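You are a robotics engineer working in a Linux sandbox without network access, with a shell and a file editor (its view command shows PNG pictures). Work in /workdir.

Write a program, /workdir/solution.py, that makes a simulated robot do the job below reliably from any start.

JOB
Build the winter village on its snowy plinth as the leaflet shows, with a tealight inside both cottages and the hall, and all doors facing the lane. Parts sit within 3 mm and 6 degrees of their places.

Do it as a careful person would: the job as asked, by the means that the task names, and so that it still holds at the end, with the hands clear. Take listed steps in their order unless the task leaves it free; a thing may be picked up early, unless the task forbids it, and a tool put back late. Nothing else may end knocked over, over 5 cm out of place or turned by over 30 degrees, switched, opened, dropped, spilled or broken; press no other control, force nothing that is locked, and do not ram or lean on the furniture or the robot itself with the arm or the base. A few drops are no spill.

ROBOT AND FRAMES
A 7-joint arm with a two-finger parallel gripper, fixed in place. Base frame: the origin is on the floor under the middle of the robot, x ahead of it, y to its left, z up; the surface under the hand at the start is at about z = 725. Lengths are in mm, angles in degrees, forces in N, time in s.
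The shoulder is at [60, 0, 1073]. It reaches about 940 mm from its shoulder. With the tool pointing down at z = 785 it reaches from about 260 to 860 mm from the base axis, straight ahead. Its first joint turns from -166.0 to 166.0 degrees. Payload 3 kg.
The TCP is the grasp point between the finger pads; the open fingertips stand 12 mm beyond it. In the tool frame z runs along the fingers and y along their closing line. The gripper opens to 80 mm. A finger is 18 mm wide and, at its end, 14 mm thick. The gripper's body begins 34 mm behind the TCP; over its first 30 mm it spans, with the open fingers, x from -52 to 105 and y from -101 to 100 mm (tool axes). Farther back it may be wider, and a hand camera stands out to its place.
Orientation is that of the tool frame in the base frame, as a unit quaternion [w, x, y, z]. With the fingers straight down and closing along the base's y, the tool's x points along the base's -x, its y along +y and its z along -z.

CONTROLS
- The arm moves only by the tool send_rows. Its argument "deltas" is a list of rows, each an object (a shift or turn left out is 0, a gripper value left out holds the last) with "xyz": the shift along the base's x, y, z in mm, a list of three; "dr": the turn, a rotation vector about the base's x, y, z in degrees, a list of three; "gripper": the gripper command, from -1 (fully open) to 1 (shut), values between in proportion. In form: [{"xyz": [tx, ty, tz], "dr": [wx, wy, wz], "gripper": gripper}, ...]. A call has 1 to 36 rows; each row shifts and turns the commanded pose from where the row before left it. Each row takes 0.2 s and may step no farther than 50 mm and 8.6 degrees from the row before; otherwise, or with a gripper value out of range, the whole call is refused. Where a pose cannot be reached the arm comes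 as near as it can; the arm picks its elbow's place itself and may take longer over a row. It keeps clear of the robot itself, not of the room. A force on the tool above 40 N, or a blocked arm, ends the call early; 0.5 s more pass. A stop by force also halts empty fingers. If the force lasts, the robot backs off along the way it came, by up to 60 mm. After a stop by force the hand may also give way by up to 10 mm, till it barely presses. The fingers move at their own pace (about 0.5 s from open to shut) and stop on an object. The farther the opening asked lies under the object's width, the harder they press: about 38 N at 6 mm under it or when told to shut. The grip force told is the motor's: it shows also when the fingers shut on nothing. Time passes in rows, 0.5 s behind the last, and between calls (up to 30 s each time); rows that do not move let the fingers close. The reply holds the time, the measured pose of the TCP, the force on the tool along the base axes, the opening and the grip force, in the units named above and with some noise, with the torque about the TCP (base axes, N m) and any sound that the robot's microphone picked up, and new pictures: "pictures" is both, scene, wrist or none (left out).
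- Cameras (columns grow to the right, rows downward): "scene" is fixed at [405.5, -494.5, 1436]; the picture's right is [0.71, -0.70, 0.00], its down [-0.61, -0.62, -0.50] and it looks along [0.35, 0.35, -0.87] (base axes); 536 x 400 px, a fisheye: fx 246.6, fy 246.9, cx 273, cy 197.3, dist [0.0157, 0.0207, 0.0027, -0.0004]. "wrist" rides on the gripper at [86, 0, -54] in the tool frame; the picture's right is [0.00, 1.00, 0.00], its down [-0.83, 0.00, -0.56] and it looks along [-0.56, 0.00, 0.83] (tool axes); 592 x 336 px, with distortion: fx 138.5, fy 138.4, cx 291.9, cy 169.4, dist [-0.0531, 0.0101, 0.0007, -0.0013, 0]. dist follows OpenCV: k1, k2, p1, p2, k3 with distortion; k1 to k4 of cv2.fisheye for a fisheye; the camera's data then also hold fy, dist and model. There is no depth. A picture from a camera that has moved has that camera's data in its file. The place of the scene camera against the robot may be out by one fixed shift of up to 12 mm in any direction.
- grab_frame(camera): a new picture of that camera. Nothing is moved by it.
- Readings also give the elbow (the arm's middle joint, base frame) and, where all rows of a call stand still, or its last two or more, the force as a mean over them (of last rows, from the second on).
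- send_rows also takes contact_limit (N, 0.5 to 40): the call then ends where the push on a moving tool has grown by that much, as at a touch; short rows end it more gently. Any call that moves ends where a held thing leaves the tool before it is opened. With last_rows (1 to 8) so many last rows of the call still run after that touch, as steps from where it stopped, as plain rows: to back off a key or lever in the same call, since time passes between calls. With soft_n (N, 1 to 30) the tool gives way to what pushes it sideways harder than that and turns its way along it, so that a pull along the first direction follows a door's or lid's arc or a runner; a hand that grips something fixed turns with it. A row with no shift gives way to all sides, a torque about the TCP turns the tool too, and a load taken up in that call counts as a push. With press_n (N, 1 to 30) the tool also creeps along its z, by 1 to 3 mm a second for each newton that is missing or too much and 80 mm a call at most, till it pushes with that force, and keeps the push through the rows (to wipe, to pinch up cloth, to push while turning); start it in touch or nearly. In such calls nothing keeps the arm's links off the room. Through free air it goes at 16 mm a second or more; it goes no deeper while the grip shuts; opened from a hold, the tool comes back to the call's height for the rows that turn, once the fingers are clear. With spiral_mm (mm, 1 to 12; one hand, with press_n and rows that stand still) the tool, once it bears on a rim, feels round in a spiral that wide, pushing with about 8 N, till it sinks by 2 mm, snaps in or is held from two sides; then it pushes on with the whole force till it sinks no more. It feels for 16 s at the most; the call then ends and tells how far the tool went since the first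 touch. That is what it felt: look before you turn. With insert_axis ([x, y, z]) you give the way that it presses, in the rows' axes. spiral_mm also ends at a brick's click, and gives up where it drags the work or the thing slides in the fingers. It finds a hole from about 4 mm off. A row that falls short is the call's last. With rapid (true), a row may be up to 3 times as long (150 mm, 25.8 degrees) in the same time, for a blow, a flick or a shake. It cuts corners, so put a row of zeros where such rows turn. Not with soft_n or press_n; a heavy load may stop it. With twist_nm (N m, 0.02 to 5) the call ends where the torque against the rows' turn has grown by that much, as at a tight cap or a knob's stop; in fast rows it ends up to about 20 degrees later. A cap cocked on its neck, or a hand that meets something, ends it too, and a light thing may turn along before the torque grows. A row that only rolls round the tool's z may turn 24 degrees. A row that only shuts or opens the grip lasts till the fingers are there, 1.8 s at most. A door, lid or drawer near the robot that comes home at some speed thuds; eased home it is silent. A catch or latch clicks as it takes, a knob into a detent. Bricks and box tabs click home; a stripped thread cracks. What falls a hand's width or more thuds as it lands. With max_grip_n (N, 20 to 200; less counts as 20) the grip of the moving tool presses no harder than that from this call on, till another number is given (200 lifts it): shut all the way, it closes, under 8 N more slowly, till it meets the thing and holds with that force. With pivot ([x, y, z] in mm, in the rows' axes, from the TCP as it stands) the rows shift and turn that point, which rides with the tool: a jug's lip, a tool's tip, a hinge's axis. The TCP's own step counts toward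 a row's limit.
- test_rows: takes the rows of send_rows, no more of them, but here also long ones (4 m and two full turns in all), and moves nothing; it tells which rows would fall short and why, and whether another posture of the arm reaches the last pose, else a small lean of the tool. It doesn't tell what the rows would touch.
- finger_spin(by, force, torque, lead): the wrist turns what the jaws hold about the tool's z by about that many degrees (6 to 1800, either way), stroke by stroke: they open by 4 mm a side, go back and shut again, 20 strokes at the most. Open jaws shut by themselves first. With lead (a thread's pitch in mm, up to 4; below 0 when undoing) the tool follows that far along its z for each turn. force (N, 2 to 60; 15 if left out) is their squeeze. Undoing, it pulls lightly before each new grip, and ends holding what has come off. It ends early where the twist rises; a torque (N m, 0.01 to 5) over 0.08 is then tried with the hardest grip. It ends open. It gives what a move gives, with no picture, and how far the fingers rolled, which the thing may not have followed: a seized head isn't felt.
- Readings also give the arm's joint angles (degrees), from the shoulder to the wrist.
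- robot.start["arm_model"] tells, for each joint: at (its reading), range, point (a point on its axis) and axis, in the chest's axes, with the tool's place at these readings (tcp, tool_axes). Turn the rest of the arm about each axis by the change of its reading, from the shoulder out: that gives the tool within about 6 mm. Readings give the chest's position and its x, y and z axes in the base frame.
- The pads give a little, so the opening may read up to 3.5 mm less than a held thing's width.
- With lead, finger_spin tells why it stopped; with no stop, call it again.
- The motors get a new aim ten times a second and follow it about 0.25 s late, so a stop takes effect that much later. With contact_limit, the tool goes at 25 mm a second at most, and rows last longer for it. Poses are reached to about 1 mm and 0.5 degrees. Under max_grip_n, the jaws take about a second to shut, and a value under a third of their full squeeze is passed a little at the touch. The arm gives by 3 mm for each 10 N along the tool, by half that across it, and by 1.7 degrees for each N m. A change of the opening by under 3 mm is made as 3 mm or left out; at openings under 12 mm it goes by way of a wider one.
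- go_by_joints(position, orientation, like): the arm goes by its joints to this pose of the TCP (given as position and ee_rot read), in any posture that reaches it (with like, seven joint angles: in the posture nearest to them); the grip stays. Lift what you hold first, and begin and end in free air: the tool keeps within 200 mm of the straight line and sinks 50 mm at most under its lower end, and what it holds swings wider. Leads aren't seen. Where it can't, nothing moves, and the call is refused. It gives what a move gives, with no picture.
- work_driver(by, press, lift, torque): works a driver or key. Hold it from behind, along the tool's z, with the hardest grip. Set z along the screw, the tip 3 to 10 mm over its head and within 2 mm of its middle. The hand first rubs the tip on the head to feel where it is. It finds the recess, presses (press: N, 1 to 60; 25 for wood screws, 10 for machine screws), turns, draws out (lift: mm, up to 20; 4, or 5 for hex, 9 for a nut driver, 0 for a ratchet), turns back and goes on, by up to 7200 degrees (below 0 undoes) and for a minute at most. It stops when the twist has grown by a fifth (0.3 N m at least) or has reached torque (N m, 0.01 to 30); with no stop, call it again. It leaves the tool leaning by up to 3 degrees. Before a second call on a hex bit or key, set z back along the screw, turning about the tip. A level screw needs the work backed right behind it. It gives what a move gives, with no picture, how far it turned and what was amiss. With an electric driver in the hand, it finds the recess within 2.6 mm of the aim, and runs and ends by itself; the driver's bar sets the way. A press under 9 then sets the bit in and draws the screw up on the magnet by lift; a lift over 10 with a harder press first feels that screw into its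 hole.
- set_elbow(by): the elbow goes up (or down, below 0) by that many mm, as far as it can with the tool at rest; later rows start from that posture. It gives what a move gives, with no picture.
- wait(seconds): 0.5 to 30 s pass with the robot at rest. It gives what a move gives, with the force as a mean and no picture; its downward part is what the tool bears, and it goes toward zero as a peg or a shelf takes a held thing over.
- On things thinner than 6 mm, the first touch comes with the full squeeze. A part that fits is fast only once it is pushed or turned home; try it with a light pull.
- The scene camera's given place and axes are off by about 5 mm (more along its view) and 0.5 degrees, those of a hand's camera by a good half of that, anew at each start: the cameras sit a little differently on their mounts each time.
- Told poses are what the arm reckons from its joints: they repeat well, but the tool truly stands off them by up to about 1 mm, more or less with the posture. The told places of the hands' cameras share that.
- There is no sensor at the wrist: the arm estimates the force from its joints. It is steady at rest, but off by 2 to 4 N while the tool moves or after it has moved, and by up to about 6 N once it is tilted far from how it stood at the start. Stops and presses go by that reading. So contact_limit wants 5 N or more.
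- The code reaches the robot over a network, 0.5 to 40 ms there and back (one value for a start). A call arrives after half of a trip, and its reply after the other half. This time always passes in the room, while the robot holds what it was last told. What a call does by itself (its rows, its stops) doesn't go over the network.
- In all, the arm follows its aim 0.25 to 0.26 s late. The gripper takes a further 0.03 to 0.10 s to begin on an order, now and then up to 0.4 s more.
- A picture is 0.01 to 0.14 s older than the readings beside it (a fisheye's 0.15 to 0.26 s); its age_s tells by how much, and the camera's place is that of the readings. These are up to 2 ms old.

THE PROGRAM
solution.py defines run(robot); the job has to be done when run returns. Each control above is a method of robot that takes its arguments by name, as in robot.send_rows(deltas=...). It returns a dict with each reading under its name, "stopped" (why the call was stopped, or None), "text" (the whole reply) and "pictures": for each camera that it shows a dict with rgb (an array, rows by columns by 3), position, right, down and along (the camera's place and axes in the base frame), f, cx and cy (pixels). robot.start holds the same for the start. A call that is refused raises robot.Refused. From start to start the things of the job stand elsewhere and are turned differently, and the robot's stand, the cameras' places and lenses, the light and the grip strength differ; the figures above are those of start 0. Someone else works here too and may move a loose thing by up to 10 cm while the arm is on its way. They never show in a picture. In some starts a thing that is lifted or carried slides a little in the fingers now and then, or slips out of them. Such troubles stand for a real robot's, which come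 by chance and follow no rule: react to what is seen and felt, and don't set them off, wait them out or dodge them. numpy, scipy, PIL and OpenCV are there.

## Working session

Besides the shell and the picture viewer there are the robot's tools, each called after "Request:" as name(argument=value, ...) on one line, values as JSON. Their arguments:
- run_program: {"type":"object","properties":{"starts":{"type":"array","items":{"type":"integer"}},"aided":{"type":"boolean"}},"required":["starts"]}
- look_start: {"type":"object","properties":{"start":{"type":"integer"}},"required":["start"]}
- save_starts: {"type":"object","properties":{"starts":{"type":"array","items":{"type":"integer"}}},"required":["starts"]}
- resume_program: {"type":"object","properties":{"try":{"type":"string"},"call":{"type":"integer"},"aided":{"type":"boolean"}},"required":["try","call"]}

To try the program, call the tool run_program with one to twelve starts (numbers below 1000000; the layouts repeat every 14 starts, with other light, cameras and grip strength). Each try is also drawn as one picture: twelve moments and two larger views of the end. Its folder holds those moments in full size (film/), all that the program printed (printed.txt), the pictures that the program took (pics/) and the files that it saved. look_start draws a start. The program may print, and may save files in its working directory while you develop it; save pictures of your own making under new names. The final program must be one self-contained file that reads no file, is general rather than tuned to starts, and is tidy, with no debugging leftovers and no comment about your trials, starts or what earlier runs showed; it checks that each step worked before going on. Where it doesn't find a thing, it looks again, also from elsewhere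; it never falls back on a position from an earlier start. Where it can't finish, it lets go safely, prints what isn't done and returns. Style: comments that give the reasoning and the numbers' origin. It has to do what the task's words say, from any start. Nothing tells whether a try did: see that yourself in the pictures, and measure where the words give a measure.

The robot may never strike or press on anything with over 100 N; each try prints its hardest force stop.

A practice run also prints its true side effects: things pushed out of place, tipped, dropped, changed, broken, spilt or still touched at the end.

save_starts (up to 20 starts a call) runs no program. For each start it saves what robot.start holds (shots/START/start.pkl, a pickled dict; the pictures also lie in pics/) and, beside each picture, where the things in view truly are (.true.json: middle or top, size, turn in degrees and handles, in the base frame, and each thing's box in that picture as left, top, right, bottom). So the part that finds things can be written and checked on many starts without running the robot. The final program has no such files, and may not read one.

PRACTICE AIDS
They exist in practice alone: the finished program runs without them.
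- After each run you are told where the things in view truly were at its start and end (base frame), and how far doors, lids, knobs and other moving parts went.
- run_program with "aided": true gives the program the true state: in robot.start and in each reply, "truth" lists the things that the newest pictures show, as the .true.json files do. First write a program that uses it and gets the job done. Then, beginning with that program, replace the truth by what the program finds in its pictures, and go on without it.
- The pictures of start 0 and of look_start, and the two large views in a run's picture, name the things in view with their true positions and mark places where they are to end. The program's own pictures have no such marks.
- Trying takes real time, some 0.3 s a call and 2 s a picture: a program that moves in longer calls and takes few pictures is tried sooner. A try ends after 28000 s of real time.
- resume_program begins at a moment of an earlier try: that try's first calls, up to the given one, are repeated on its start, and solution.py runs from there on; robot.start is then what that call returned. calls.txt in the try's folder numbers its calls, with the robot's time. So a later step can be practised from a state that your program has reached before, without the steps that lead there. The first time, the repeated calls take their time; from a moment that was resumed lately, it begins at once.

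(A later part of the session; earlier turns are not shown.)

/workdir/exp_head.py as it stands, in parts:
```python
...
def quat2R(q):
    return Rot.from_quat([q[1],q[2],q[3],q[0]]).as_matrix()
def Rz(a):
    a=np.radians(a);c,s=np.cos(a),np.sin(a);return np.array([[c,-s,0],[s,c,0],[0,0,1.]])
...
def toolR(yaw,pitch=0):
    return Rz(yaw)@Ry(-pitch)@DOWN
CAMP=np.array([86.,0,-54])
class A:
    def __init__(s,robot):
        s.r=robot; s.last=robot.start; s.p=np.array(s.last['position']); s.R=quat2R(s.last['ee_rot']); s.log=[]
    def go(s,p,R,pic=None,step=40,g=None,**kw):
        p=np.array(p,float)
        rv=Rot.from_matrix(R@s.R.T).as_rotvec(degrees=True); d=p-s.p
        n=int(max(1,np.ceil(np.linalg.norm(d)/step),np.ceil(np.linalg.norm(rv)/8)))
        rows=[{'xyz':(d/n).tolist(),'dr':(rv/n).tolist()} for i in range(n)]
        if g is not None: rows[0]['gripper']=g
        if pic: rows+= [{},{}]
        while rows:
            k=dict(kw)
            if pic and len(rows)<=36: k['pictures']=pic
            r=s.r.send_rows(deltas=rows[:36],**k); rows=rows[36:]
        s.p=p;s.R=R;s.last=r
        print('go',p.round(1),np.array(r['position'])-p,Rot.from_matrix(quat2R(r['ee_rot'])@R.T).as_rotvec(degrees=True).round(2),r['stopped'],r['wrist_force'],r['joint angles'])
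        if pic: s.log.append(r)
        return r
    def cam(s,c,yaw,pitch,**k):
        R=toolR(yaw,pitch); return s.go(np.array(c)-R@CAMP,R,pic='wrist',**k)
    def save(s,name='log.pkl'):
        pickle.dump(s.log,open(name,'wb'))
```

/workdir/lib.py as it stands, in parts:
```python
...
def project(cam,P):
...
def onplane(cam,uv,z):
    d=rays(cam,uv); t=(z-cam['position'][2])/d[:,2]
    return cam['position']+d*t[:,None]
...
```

View /workdir/v/c.png

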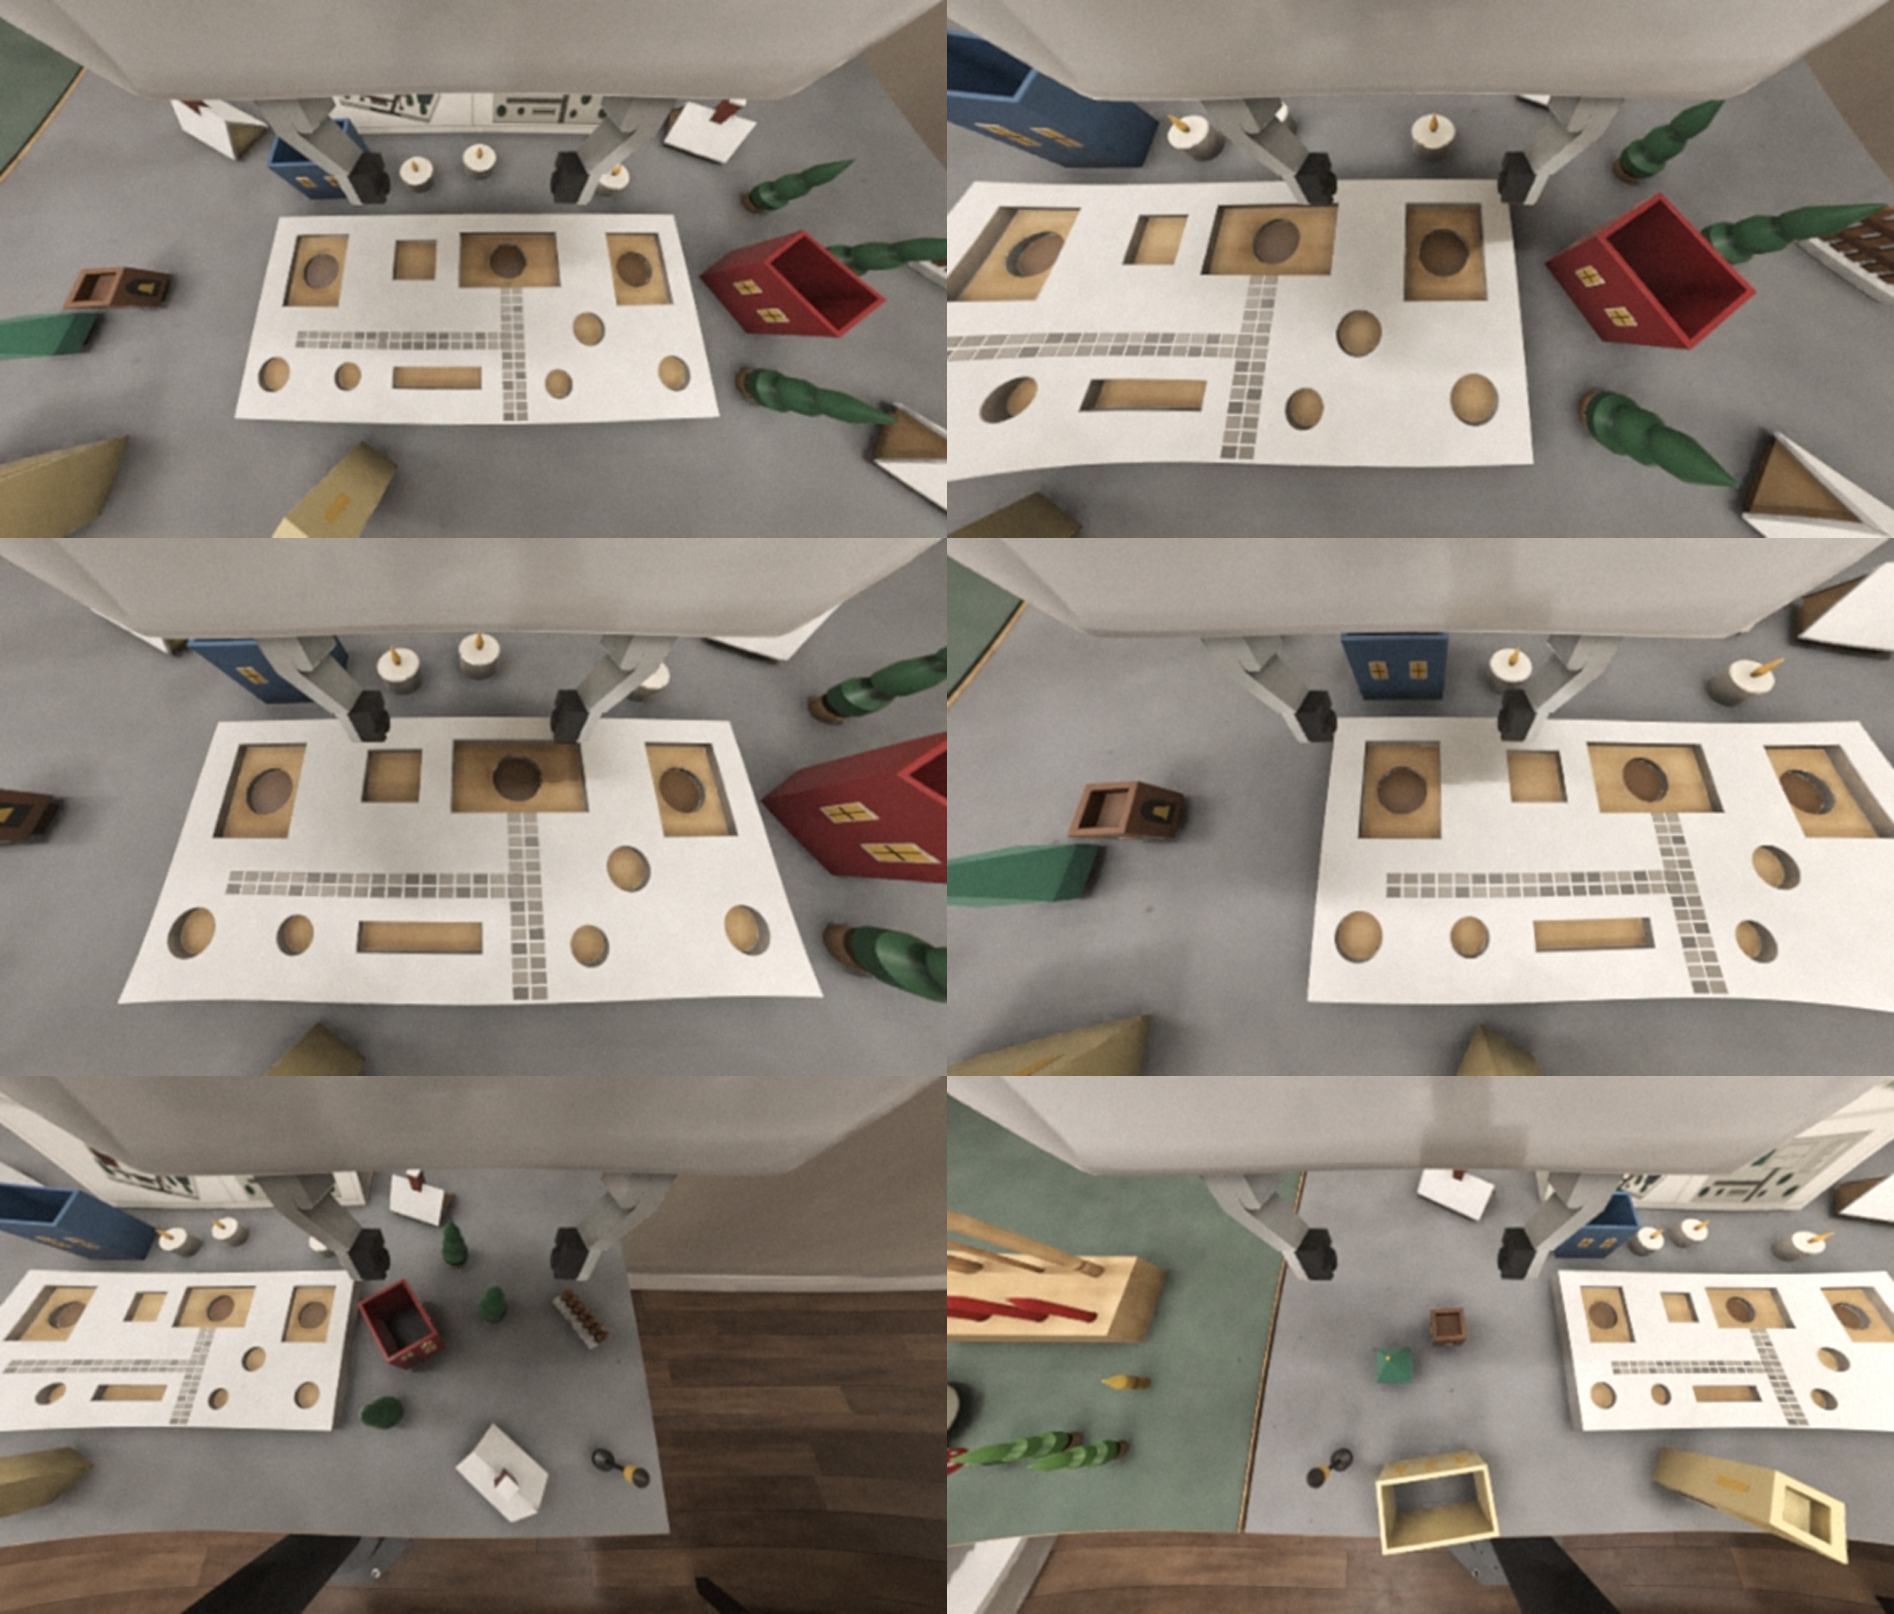

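```bash
cd /workdir; python3 - <<'E'
from lib import *
L=pickle.load(open('runs/003_start4/log.pkl','rb'))
def f(p): return [[591-(p[0]%947)/1.6,335-(p[1]%538)/1.6]]
print(onplane(L[19]['pictures']['wrist'],f((603,1459)),735),onplane(L[19]['pictures']['wrist'],f((575,1320)),735),onplane(L[20]['pictures']['wrist'],f((1341,1460)),735))
E
cat exp_head.py > solution.py; cat >> solution.py <<'E'
def run(robot):
    a=A(robot)
    T=[('hall',353,286,-82),('lamp',365,385,10),('spire',485,333,92),('belfry',530,270,4),('tower',359,1,-119),('red',528,-398,-58),('fir',431,-380,0),('roof',368,-510,138),('lamp',375,-627,0),('fence',545,-600,40)]
    for n,x,y,yaw in T:
        rad=np.degrees(np.arctan2(y,x-60))
        ys=sorted([((yaw+90*k-rad+105)%360)-105 for k in range(4)])
        ys=[v for v in ys if v<195]
        cur=getattr(a,'yaw',0)
        if abs(ys[-1]+rad-cur)<abs(ys[0]+rad-cur): ys=ys[::-1]
        for v in ys:
            w=v+rad
            c=np.array([x,y,865.])-Rz(w)@[95,0,0]
            if abs(w-cur)>150:
                a.go(a.p,toolR((w+cur)/2,10))
            r=a.cam(c,w,10); r['tag']=(n,x,y,w); cur=a.yaw=w
    a.save()
E
```

```text
[[ 379.98412059 -618.8512686   735.        ]] [[ 543.18750873 -602.99131483  735.        ]] [[378.56388221 393.24966581 735.        ]]
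```

Request:
run_program(starts=[4])

```text
start 4: the program ran to its end; ended at 85 s after 31 calls; force stops 0; side effects: none; picture: runs/004_start4/film.png
truly, at the start (base frame, mm): snowy plinth middle [511.0, -100.0, 736.0], turned -90.0 degrees; battery tealight middle [688.0, -105.0, 743.0], turned 36.0 degrees; red cottage middle [528.0, -398.0, 756.0], turned -58.0 degrees; short snowy roof middle [739.0, -398.0, 754.0], turned 158.0 degrees; battery tealight middle [670.0, -31.0, 743.0], turned 10.0 degrees; cream church hall middle [353.0, 286.0, 756.0], turned -82.0 degrees; long snowy roof middle [757.0, 248.0, 755.0], turned 60.0 degrees; battery tealight middle [664.0, -261.0, 743.0], turned 118.0 degrees; blue cottage middle [675.0, 69.0, 756.0], turned -180.0 degrees; short snowy roof middle [368.0, -510.0, 754.0], turned 138.0 degrees; cream church tower middle [359.0, 1.0, 769.0], turned -119.0 degrees; brown belfry middle [530.0, 270.0, 744.0], turned 4.0 degrees; teal spire middle [485.0, 333.0, 756.0], turned 92.0 degrees; green wooden fir middle [431.0, -380.0, 762.0], turned 24.0 degrees; green wooden fir middle [639.0, -452.0, 762.0], turned 144.0 degrees; green wooden fir middle [557.0, -502.0, 762.0], turned -150.0 degrees
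truly, at the end (base frame, mm): snowy plinth middle [511.0, -100.0, 736.0], turned -90.0 degrees; red cottage middle [528.0, -398.0, 756.0], turned -58.0 degrees; short snowy roof middle [739.0, -398.0, 754.0], turned 158.0 degrees; cream church hall middle [353.0, 286.0, 756.0], turned -82.0 degrees; long snowy roof middle [757.0, 248.0, 755.0], turned 60.0 degrees; battery tealight middle [664.0, -261.0, 743.0], turned 118.0 degrees; blue cottage middle [675.0, 69.0, 756.0], turned -180.0 degrees; short snowy roof middle [368.0, -510.0, 754.0], turned 138.0 degrees; cream church tower middle [304.0, -15.0, 769.0], turned -103.0 degrees; brown belfry middle [530.0, 270.0, 744.0], turned 4.0 degrees; teal spire middle [485.0, 333.0, 756.0], turned 92.0 degrees; green wooden fir middle [431.0, -380.0, 762.0], turned 24.0 degrees; green wooden fir middle [639.0, -452.0, 762.0], turned 144.0 degrees; green wooden fir middle [557.0, -502.0, 762.0], turned -150.0 degrees; black lamp post middle [378.0, -627.0, 763.0], turned -128.0 degrees; black lamp post middle [378.0, 392.0, 763.0], turned -123.0 degrees
10.52] None [-2.0, 2.0, -0.5] [0.9, 1.0, -20.3, 173.2, -57.4, -6.3, 26.7]
go [ 527.2 -398.5  826.8] [-166.41171246  388.39257673   -2.25412462] [  -0.92   -0.19 -110.4 ] None [-1.6, 0.2, 0.7] [14.0, -3.3, -21.5, 170.3, -49.4, 15.0, 119.0]
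go [ 527.5 -397.2  826.8] [-166.30742327  388.61171246   -2.35412462] [  -0.36    1.09 -110.42] None [-1.4, -0.1, 0.3] [-77.7, -60.0, 96.4, 159.9, 74.3, 65.2, 118.6]
go [ 431.  -379.1  826.8] [-82.1        372.87046835  -1.85412462] [  0.     0.9  -81.99] None [-1.1, -0.1, 1.6] [-71.6, -92.5, 97.5, 161.2, 89.0, 95.5, 118.6]
go [ 430.1 -380.   826.8] [-82.07046835 372.6         -1.85412462] [ -1.08   0.2  -82.34] None [-1.3, -1.4, 0.6] [-59.6, -82.6, 102.2, 167.6, 93.3, 72.2, 36.7]
go [ 431.  -380.9  826.8] [-81.9        372.42953165  -2.45412462] [ -0.25  -1.14 -82.37] None [-2.5, 1.3, 1.0] [-60.4, -79.6, 102.1, 173.0, 109.9, 72.5, -63.4]
go [ 367.4 -510.7  826.8] [-81.97802193 372.79077663  -1.85412462] [ -0.75  -0.57 -82.28] None [-0.6, 1.4, 0.2] [-92.2, -25.4, 91.4, 173.6, 98.6, 19.0, -62.2]
go [ 367.3 -509.4  826.8] [-81.50922337 371.57802193  -1.95412462] [ -0.85   0.56 -82.24] None [-1.8, 0.5, 1.2] [-91.4, -45.8, 96.4, 171.5, 75.4, 38.9, 54.2]
go [ 368.6 -509.3  826.8] [-82.22197807 372.40922337  -2.15412462] [  0.39   0.89 -69.36] None [-1.8, 0.3, 0.3] [-98.4, -80.6, 96.9, 165.3, 85.0, 84.9, 119.1]
go [ 375.  -626.1  826.8] [-81.5        371.37046835  -2.05412462] [ -0.22   1.22 -69.12] None [-0.8, 1.5, 1.0] [-121.7, -80.8, 99.3, 154.8, 84.1, 73.8, 65.5]
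go [ 374.1 -627.   826.8] [-81.67046835 371.5         -2.15412462] [-1.050e+00 -3.000e-02 -6.911e+01] None [-1.6, 0.8, 1.0] [-115.8, -81.9, 101.8, 162.5, 103.6, 69.1, -30.6]
go [ 375.  -627.9  826.8] [-82.3        371.12953165  -2.05412462] [ -0.12  -1.04 -69.24] None [-1.8, 2.0, 0.0] [-127.1, -82.0, 96.7, 160.1, 102.4, 86.1, -128.9]
go [ 545.6 -600.7  826.8] [-81.79749143 371.01206255  -1.35412462] [  0.54  -0.8  -69.27] None [-1.0, 1.2, 1.1] [-128.6, -80.5, 96.7, 136.9, 94.9, 86.7, -146.5]
go [ 544.3 -600.6  826.8] [-81.68793745 371.29749143  -1.65412462] [ -1.13  -0.88 -69.06] None [-2.2, 1.3, 0.0] [-119.2, -79.8, 100.1, 142.7, 100.2, 68.6, -54.8]
go [ 544.4 -599.3  826.8] [-81.60250857 370.88793745  -1.45412462] [ -0.76   0.65 -69.1 ] None [-2.1, 1.8, 1.0] [-120.0, -82.8, 99.6, 136.4, 83.6, 70.9, 45.3]
go [ 545.7 -599.4  826.8] [-83.11206255 370.60250857  -1.85412462] [  0.85   0.92 -56.83] None [-0.4, 0.8, 1.4] [-127.3, -98.6, 92.1, 129.7, 89.0, 100.0, 118.7]
```

```bash
cd /workdir; cut -c1-220 runs/004_start4/printed.txt | head -19 | awk '{print}' | sed 's/\.\([0-9]\)[0-9]*/.\1/g'; python3 - <<'E'
from lib import *
L=pickle.load(open('runs/004_start4/log.pkl','rb'))
ims=[]
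for r in L[:16]:
    n,x,y,w=r['tag']; c=r['pictures']['wrist']
    u,v=project(c,[x,y,760]).astype(int)
    u=np.clip(u,70,520);v=np.clip(v,70,265)
    im=cv2.resize(c['rgb'][v-70:v+70,u-70:u+70][::-1,::-1,::-1],None,fx=3.4,fy=3.4,interpolation=cv2.INTER_CUBIC)
    cv2.putText(im,f'{n} {w:.0f}',(5,20),0,.7,(0,255,255),2); ims.append(im)
cv2.imwrite('v/a.png',np.vstack([np.hstack(ims[i:i+4]) for i in range(0,12,4)]))
E
```

```text
go [352.1 285.9 826.8] [-0.0  0.3   0.2] [-0.1 -0.0  0.1] None [-2.3, 0.7, 1.6] [31.6, 8.4, 7.3, 156.2, -41.7, 9.3, 71.4]
go [353.1 285.1 826.8] [-0.1  -0.2  0.0] [ 0.0 -0.0  0.2] None [-1.3, 0.7, 0.2] [-24.8, 18.4, 57.3, 156.0, -32.3, 11.6, -36.1]
go [353.9 286.1 826.8] [ 0.0  0.2  -0.5] [ 0.1  0.0 -0.0] None [-1.8, -0.2, -0.3] [-36.5, 38.2, 70.7, 145.1, -49.6, 43.1, -111.8]
go [365.9 385.2 826.8] [ 0.3  0.2 -0.4] [ 0.0  0.0 -0.1] None [-1.2, 2.0, -0.1] [-16.9, 44.8, 64.1, 130.0, -48.2, 48.6, -108.4]
go [365.2 384.1 826.8] [-0.2  0.2 -0.3] [0.   0.1 0.0] None [-1.1, 1.6, -0.5] [-4.8, 27.1, 48.0, 140.9, -36.4, 18.7, -26.6]
go [364.1 384.8 826.8] [-0.3  0.2 -0.1] [ 0.0 -0.1 -0.0] None [-1.7, 1.1, -1.0] [35.9, 17.1, 12.8, 141.6, -36.4, 16.9, 72.5]
go [484.1 333.  826.8] [ 0.1   0.0 -0.2] [0.0 0.1 0.3 ] None [-2.7, 0.2, -0.9] [25.4, 22.1, 10.9, 133.1, -29.8, 19.2, 60.6]
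go [485.  332.1 826.8] [-0.1  0.4   0.3] [-0.1  -0.0  0.1] None [-1.5, 1.0, 0.5] [-12.6, 32.1, 44.9, 131.3, -33.8, 24.1, -34.5]
go [485.9 333.  826.8] [ 0.4  -0.0 -0.0] [ 0.1 -0.1 -0.0] None [-1.7, -0.6, -0.8] [-22.3, 47.8, 60.1, 119.7, -46.2, 52.8, -116.0]
go [530.9 270.1 826.8] [ 0.3 -0.0 -0.2] [-0.2 -0.0  0.0] None [-0.7, 0.3, -0.6] [-28.6, 47.5, 59.3, 118.4, -46.1, 54.8, -125.6]
go [530.1 269.1 826.8] [ 0.3 -0.2  0.5] [-0.0  0.2 -0.0] None [-2.2, 1.4, -0.2] [-21.9, 33.4, 46.4, 129.8, -31.9, 26.8, -46.3]
go [529.1 269.9 826.8] [-0.0  0.4  0.0] [0.2  0.0 0.2] None [-1.5, -0.8, 1.3] [15.4, 22.4, 12.2, 133.5, -28.9, 17.2, 49.3]
go [358.2   1.5 826.8] [-1.1   0.7  0.0] [0.1  0.0 0.0] None [-1.6, 0.3, 0.7] [6.0, -2.0, -20.2, 171.2, -71.3, 3.3, 85.7]
go [3.5e+02 2.0e-01 8.2e+02] [-0.8  1.0  -1.6] [ -0.0  -0.3 -50.2 ] None [-1.0, 2.5, -0.2] [3.2, 0.5, -21.5, 173.0, -62.8, -5.6, 33.8]
go [3.5e+02 5.0e-01 8.2e+02] [-2.0   0.5 -1.9] [   0.4    -0.4 -138.8 ] None [-1.4, 1.5, -0.6] [2.9, 0.7, -21.3, 173.1, -62.0, -5.9, 31.6]
go [ 528.5 -398.8  826.8] [-166.3  388.7   -2.0] [   0.2   -0.7 -110.5] None [-2.0, 2.0, -0.5] [0.9, 1.0, -20.3, 173.2, -57.4, -6.3, 26.7]
go [ 527.2 -398.5  826.8] [-166.4  388.3   -2.2] [  -0.9   -0.1 -110.4 ] None [-1.6, 0.2, 0.7] [14.0, -3.3, -21.5, 170.3, -49.4, 15.0, 119.0]
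go [ 527.5 -397.2  826.8] [-166.3  388.6   -2.3] [  -0.3    1.0 -110.4] None [-1.4, -0.1, 0.3] [-77.7, -60.0, 96.4, 159.9, 74.3, 65.2, 118.6]
go [ 431.  -379.1  826.8] [-82.1        372.8  -1.8] [  0.     0.9  -81.9] None [-1.1, -0.1, 1.6] [-71.6, -92.5, 97.5, 161.2, 89.0, 95.5, 118.6]
```

View /workdir/v/a.png

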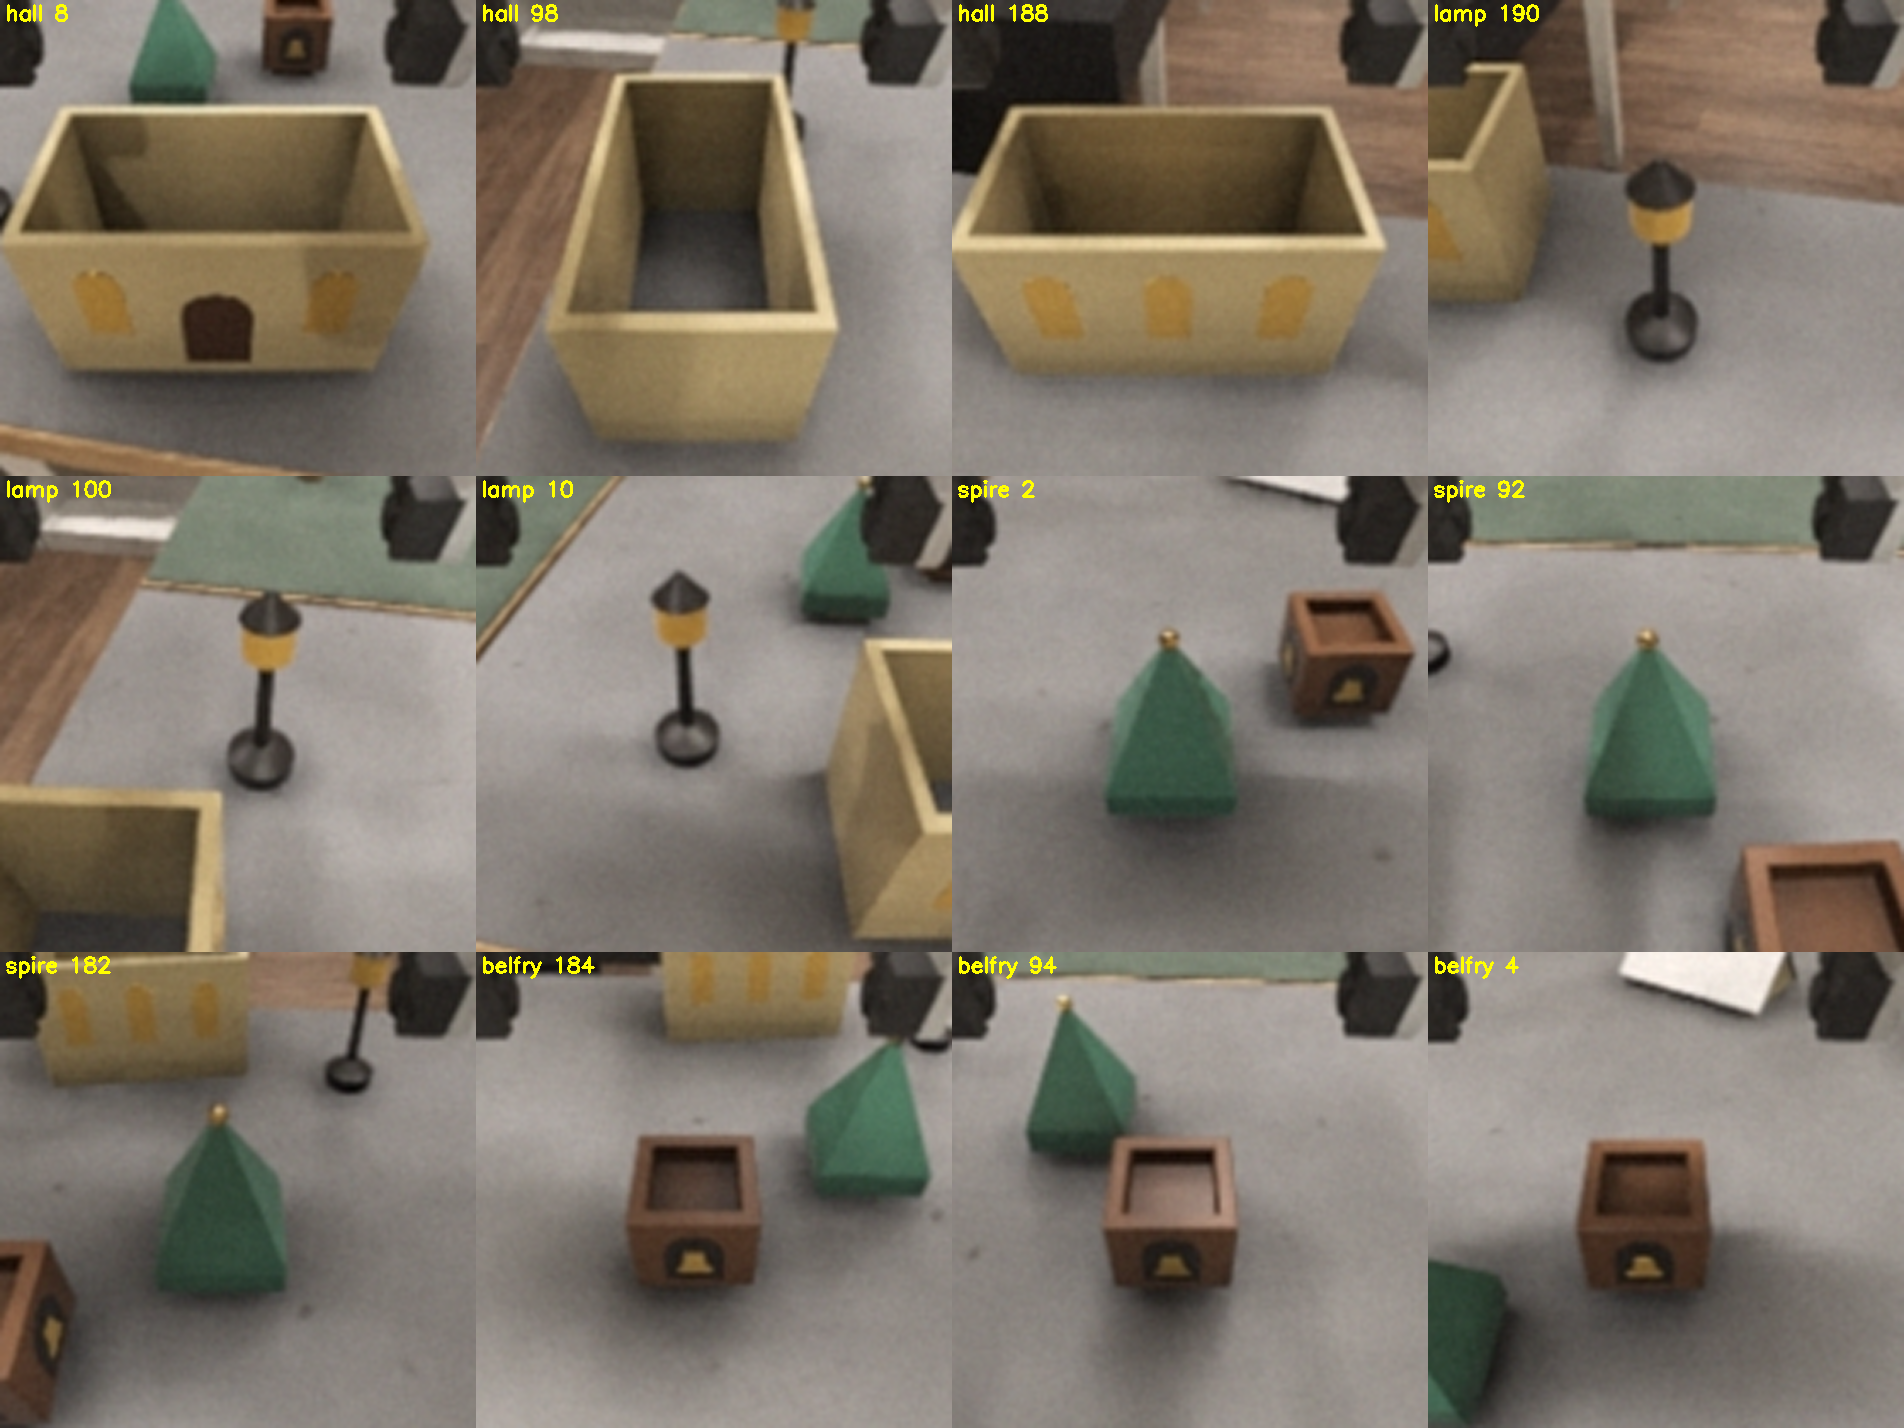

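```bash
cd /workdir; python3 - <<'E'
s=open('exp_head.py').read()
s=s.replace("        s.p=p;s.R=R;s.last=r\n","""        s.p=p;s.R=R;s.last=r
        if np.linalg.norm(np.array(r['position'])-p)>3 or Rot.from_matrix(quat2R(r['ee_rot'])@R.T).magnitude()>.03:
            print('SHORT',r['text']); s.p=np.array(r['position']); s.R=quat2R(r['ee_rot'])
""").replace("np.array(r['position'])-p,Rot","(np.array(r['position'])-p).round(1),Rot")
s=s.replace("class A:","np.set_printoptions(suppress=True)\nclass A:")
open('exp_head.py','w').write(s)
E
cat exp_head.py > solution.py; cat >> solution.py <<'E'
def run(robot):
    a=A(robot)
    T=[('red',528,-398,-58,865),('fir',431,-380,0,865),('roof',368,-510,138,865),('fence',545,-600,40,865)]
    a.go([500,-300,1000],toolR(0))
    for n,x,y,yaw,h in T:
        rad=np.degrees(np.arctan2(y,x-60))
        ys=sorted([((yaw+90*k-rad+105)%360)-105 for k in range(4)])
        ys=[v for v in ys if v<195]
        cur=getattr(a,'yaw',0)
        if abs(ys[-1]+rad-cur)<abs(ys[0]+rad-cur): ys=ys[::-1]
        for v in ys:
            w=v+rad
            c=np.array([x,y,h+15])-Rz(w)@[115,0,0]
            if abs(w-cur)>150:
                a.go(a.p,toolR((w+cur)/2,0))
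            r=a.cam(c,w,0); r['tag']=(n,x,y,w); cur=a.yaw=w
    a.go([500,-500,900],toolR(45))
    # low side views
    for n,x,y,w in [('roof',368,-510,-42),('roof',368,-510,-132),('fence',545,-600,-50)]:
        pass
    a.go([500,-300,900],toolR(0))
    for w in (-29,61,151):
        r=a.cam(np.array([359,1,890])-Rz(w)@[115,0,0],w,0); r['tag']=('tower',359,1,w)
    a.go([500,-100,900],toolR(60))
    r=a.cam([664-90,-261,860],0,0); r['tag']=('tea',664,-261,0)
    a.go([500,-100,900],toolR(0))
    a.save()
E
```

```text
(no output)
```

Request:
run_program(starts=[18])

```text
start 18: the program ran to its end; ended at 62 s after 22 calls; force stops 0; side effects: none; picture: runs/005_start18/film.png
truly, at the start (base frame, mm): snowy plinth middle [511.0, -100.0, 736.0], turned -90.0 degrees; battery tealight middle [688.0, -105.0, 743.0], turned 36.0 degrees; red cottage middle [528.0, -398.0, 756.0], turned -58.0 degrees; short snowy roof middle [739.0, -398.0, 754.0], turned 158.0 degrees; battery tealight middle [670.0, -31.0, 743.0], turned 10.0 degrees; cream church hall middle [353.0, 286.0, 756.0], turned -82.0 degrees; long snowy roof middle [757.0, 248.0, 755.0], turned 60.0 degrees; battery tealight middle [664.0, -261.0, 743.0], turned 118.0 degrees; blue cottage middle [675.0, 69.0, 756.0], turned -180.0 degrees; short snowy roof middle [368.0, -510.0, 754.0], turned 138.0 degrees; cream church tower middle [359.0, 1.0, 769.0], turned -119.0 degrees; brown belfry middle [530.0, 270.0, 744.0], turned 4.0 degrees; teal spire middle [485.0, 333.0, 756.0], turned 92.0 degrees; green wooden fir middle [431.0, -380.0, 762.0], turned 24.0 degrees; green wooden fir middle [639.0, -452.0, 762.0], turned 144.0 degrees; green wooden fir middle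 [557.0, -502.0, 762.0], turned -150.0 degrees
truly, at the end (base frame, mm): snowy plinth middle [511.0, -100.0, 736.0], turned -90.0 degrees; battery tealight middle [688.0, -105.0, 743.0], turned 36.0 degrees; red cottage middle [528.0, -398.0, 756.0], turned -58.0 degrees; short snowy roof middle [739.0, -398.0, 754.0], turned 158.0 degrees; battery tealight middle [670.0, -31.0, 743.0], turned 10.0 degrees; cream church hall middle [353.0, 286.0, 756.0], turned -82.0 degrees; long snowy roof middle [757.0, 248.0, 755.0], turned 60.0 degrees; battery tealight middle [664.0, -261.0, 743.0], turned 118.0 degrees; blue cottage middle [675.0, 69.0, 756.0], turned -180.0 degrees; short snowy roof middle [368.0, -510.0, 754.0], turned 138.0 degrees; cream church tower middle [359.0, 1.0, 769.0], turned -119.0 degrees; brown belfry middle [530.0, 270.0, 744.0], turned 4.0 degrees; teal spire middle [485.0, 333.0, 756.0], turned 92.0 degrees; green wooden fir middle [431.0, -380.0, 762.0], turned 24.0 degrees; green wooden fir middle [639.0, -452.0, 762.0], turned 144.0 degrees; green wooden fir middle [557.0, -502.0, 762.0], turned -150.0 degrees
.2, -1.0] [-41.3, 61.5, -20.0, 61.3, 20.3, 60.4, -101.5]
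go [ 526.4 -577.8  826. ] [-0.6 -1.  -0.6] [-0.1   0.05 -0.05] None [0.6, 0.1, -1.8] [-27.7, 58.5, -34.0, 73.9, 34.3, 57.6, -17.0]
go [ 567.2 -581.4  826. ] [-0.9 -0.7 -0.5] [-0.11 -0.04 -0.01] None [1.0, 0.3, -0.7] [-24.1, 68.9, -44.9, 60.5, 45.8, 66.5, 74.0]
SHORT t: 42.7
position: [544.2, -554.8, 849.9]
ee_rot: [0.0, 0.989, -0.147, 0.001]
wrist_force: [1.1, -0.4, 0.4]
wrist_torque: [0.09, 0.18, 0.1]
finger_gap: 80.0
finger_force: 0.1
joint angles: [-5.5, 84.4, -81.2, 73.5, 82.2, 83.1, 118.8]
elbow: [367.0, -111.0, 1090.9]
out of reach, approached as far as the arm can: row 8 (row 8: joint 7 at its end (1 is at the shoulder); short by 5.0 mm and 7.0 degrees)
joints allow a turn about the tool's z of: [0.0, -330.0]
chest position: [0.1, 0.2, 1073.0]
chest axes: [[1.0, 0.0003, 0.0], [-0.0003, 1.0, 0.0], [0.0, 0.0, 1.0]]
go [ 500. -500.  900.] [ 44.2 -54.8 -50.1] [ -0.13  -0.05 118.09] None [1.1, -0.4, 0.4] [-5.5, 84.4, -81.2, 73.5, 82.2, 83.1, 118.8]
SHORT t: 43.4
position: [544.4, -554.4, 850.4]
ee_rot: [0.0, 0.989, -0.146, 0.001]
wrist_force: [0.8, 0.0, -0.9]
wrist_torque: [0.1, 0.04, 0.12]
finger_gap: 80.0
finger_force: 0.1
joint angles: [-4.9, 89.3, -87.1, 73.4, 88.6, 87.4, 118.5]
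elbow: [368.0, -109.2, 1073.0]
out of reach, approached as far as the arm can: row 1 (row 1: joint 7 at its end (1 is at the shoulder); short by 11.0 mm and 7.0 degrees)
joints allow a turn about the tool's z of: [0.0, -320.0]
chest position: [0.1, 0.2, 1073.0]
chest axes: [[1.0, 0.0, 0.0], [0.0, 1.0, 0.0], [0.0, 0.0, 1.0]]
go [ 500. -300.  900.] [  44.4 -254.4  -49.6] [ -0.17   0.   163.2 ] None [0.8, 0.0, -0.9] [-4.9, 89.3, -87.1, 73.4, 88.6, 87.4, 118.5]
go [333.6  15.1 836. ] [ 0.5 -0.4  0. ] [ 0.11 -0.03 -0.43] None [1.2, -0.3, -0.4] [120.8, 70.0, -86.4, 170.5, 90.2, 69.7, -19.7]
go [344.9 -24.4 836. ] [ 0.2 -0.4 -0.5] [ 0.16 -0.04 -0.33] None [-0.3, 1.6, -0.2] [110.0, 70.4, -86.0, 168.4, 90.0, 70.1, -118.3]
go [384.4 -13.1 836. ] [ 0.5 -1.1 -0.5] [ 0.06  0.22 -0.18] None [0.3, 0.2, -1.4] [104.5, 70.1, -85.1, 161.4, 87.9, 69.7, -206.5]
go [ 500. -100.  900.] [-0.1 -0.9 -1. ] [-0.02  0.26 -0.25] None [0.4, 0.6, -1.5] [76.6, 74.6, -91.9, 139.6, 78.2, 79.5, -121.8]
go [ 660. -261.  806.] [-0.4 -0.6 -1. ] [ 0.    0.   -0.23] None [-0.4, 1.0, -1.7] [33.2, 81.6, -76.1, 96.7, 83.0, 75.4, -61.4]
go [ 500. -100.  900.] [-0.7 -0.1 -1.8] [-0.11 -0.23 -0.23] None [1.5, -1.1, -1.2] [77.0, 72.3, -91.4, 140.1, 77.5, 77.2, -61.8]
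```

```bash
cd /workdir; grep '^go' runs/005_start18/printed.txt | cut -c1-160 | head -16; python3 - <<'E'
from lib import *
L=pickle.load(open('runs/005_start18/log.pkl','rb'))
ims=[]
for r in L:
    n,x,y,w=r['tag']; c=r['pictures']['wrist']
    u,v=project(c,[x,y,760]).astype(int)
    u=np.clip(u,60,520);v=np.clip(v,60,265)
    im=cv2.resize(c['rgb'][v-60:v+60,u-60:u+60][::-1,::-1,::-1],None,fx=3.2,fy=3.2,interpolation=cv2.INTER_CUBIC)
    cv2.putText(im,f'{n} {w:.0f}',(5,20),0,.7,(0,255,255),2); ims.append(im)
while len(ims)%5: ims.append(ims[0]*0)
cv2.imwrite('v/a.png',np.vstack([np.hstack(ims[i:i+5]) for i in range(0,len(ims),5)]))
E
```

```text
go [ 500. -300. 1000.] [ 0.4 -0.4  0.4] [ 0.11  0.23 -0.11] None [-0.8, 1.0, 0.2] [18.0, 4.0, -52.7, 126.6, 4.1, 51.3, -37.2]
go [ 512.6 -373.4  826. ] [-0.1 -0.5 -0.9] [ 0.21  0.14 -0.15] None [0.2, 0.2, -0.3] [3.2, 38.7, -43.2, 116.5, 40.9, 41.0, -8.1]
go [ 503.4 -413.4  826. ] [-0.  -0.   0.2] [-0.11 -0.03  0.16] None [0.3, 0.6, -0.7] [-16.4, 34.3, -26.8, 113.9, 24.7, 37.3, -91.3]
go [ 543.4 -422.6  826. ] [-0.9 -0.5 -0.6] [-0.1   0.06  0.  ] None [-0.4, 0.0, -0.9] [-31.5, 36.1, -10.3, 105.9, 9.5, 38.9, -169.3]
go [ 431. -409.  826.] [-0.7 -0.3  0. ] [-0.24 -0.08  0.  ] None [0.6, 0.5, -0.5] [-29.9, 25.3, -17.0, 126.4, 14.4, 29.8, -147.9]
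go [ 402. -380.  826.] [-0.8 -0.4  0. ] [ 0.   -0.11  0.11] None [1.7, 0.3, -0.4] [-9.5, 24.5, -35.6, 133.6, 29.6, 29.3, -69.1]
go [ 431. -351.  826.] [-0.2 -0.9  0.2] [-0.08 -0.08  0.16] None [-0.3, 0.3, -1.0] [10.2, 31.5, -50.0, 132.1, 44.7, 34.7, 15.5]
go [ 387.4 -488.4  826. ] [-1.2 -0.6 -0.3] [0.16 0.2  0.16] None [1.8, 0.8, 0.0] [-4.8, 45.7, -53.3, 115.1, 51.7, 47.0, 43.0]
go [ 346.4 -490.6  826. ] [-0.3 -0.9 -0.2] [-0.02  0.25  0.06] None [1.9, 0.2, -0.1] [-17.8, 34.9, -41.1, 120.9, 37.7, 37.6, -42.8]
go [ 348.6 -531.6  826. ] [-0.5 -1.4 -0.4] [-0.21 -0.09 -0.1 ] None [-0.5, 0.0, -0.5] [-38.1, 33.5, -23.7, 114.2, 21.8, 36.4, -123.9]
go [ 563.6 -622.2  826. ] [-0.9 -0.6 -0.1] [ 0.2   0.16 -0.05] None [-0.3, 0.2, -0.7] [-48.8, 71.1, -5.6, 40.6, 5.7, 68.6, -182.6]
go [ 522.8 -618.6  826. ] [-0.4 -0.9  0.2] [ 0.15 -0.07 -0.12] None [0.9, 0.2, -1.0] [-41.3, 61.5, -20.0, 61.3, 20.3, 60.4, -101.5]
go [ 526.4 -577.8  826. ] [-0.6 -1.  -0.6] [-0.1   0.05 -0.05] None [0.6, 0.1, -1.8] [-27.7, 58.5, -34.0, 73.9, 34.3, 57.6, -17.0]
go [ 567.2 -581.4  826. ] [-0.9 -0.7 -0.5] [-0.11 -0.04 -0.01] None [1.0, 0.3, -0.7] [-24.1, 68.9, -44.9, 60.5, 45.8, 66.5, 74.0]
go [ 500. -500.  900.] [ 44.2 -54.8 -50.1] [ -0.13  -0.05 118.09] None [1.1, -0.4, 0.4] [-5.5, 84.4, -81.2, 73.5, 82.2, 83.1, 118.8]
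go [ 500. -300.  900.] [  44.4 -254.4  -49.6] [ -0.17   0.   163.2 ] None [0.8, 0.0, -0.9] [-4.9, 89.3, -87.1, 73.4, 88.6, 87.4, 118.5]
```

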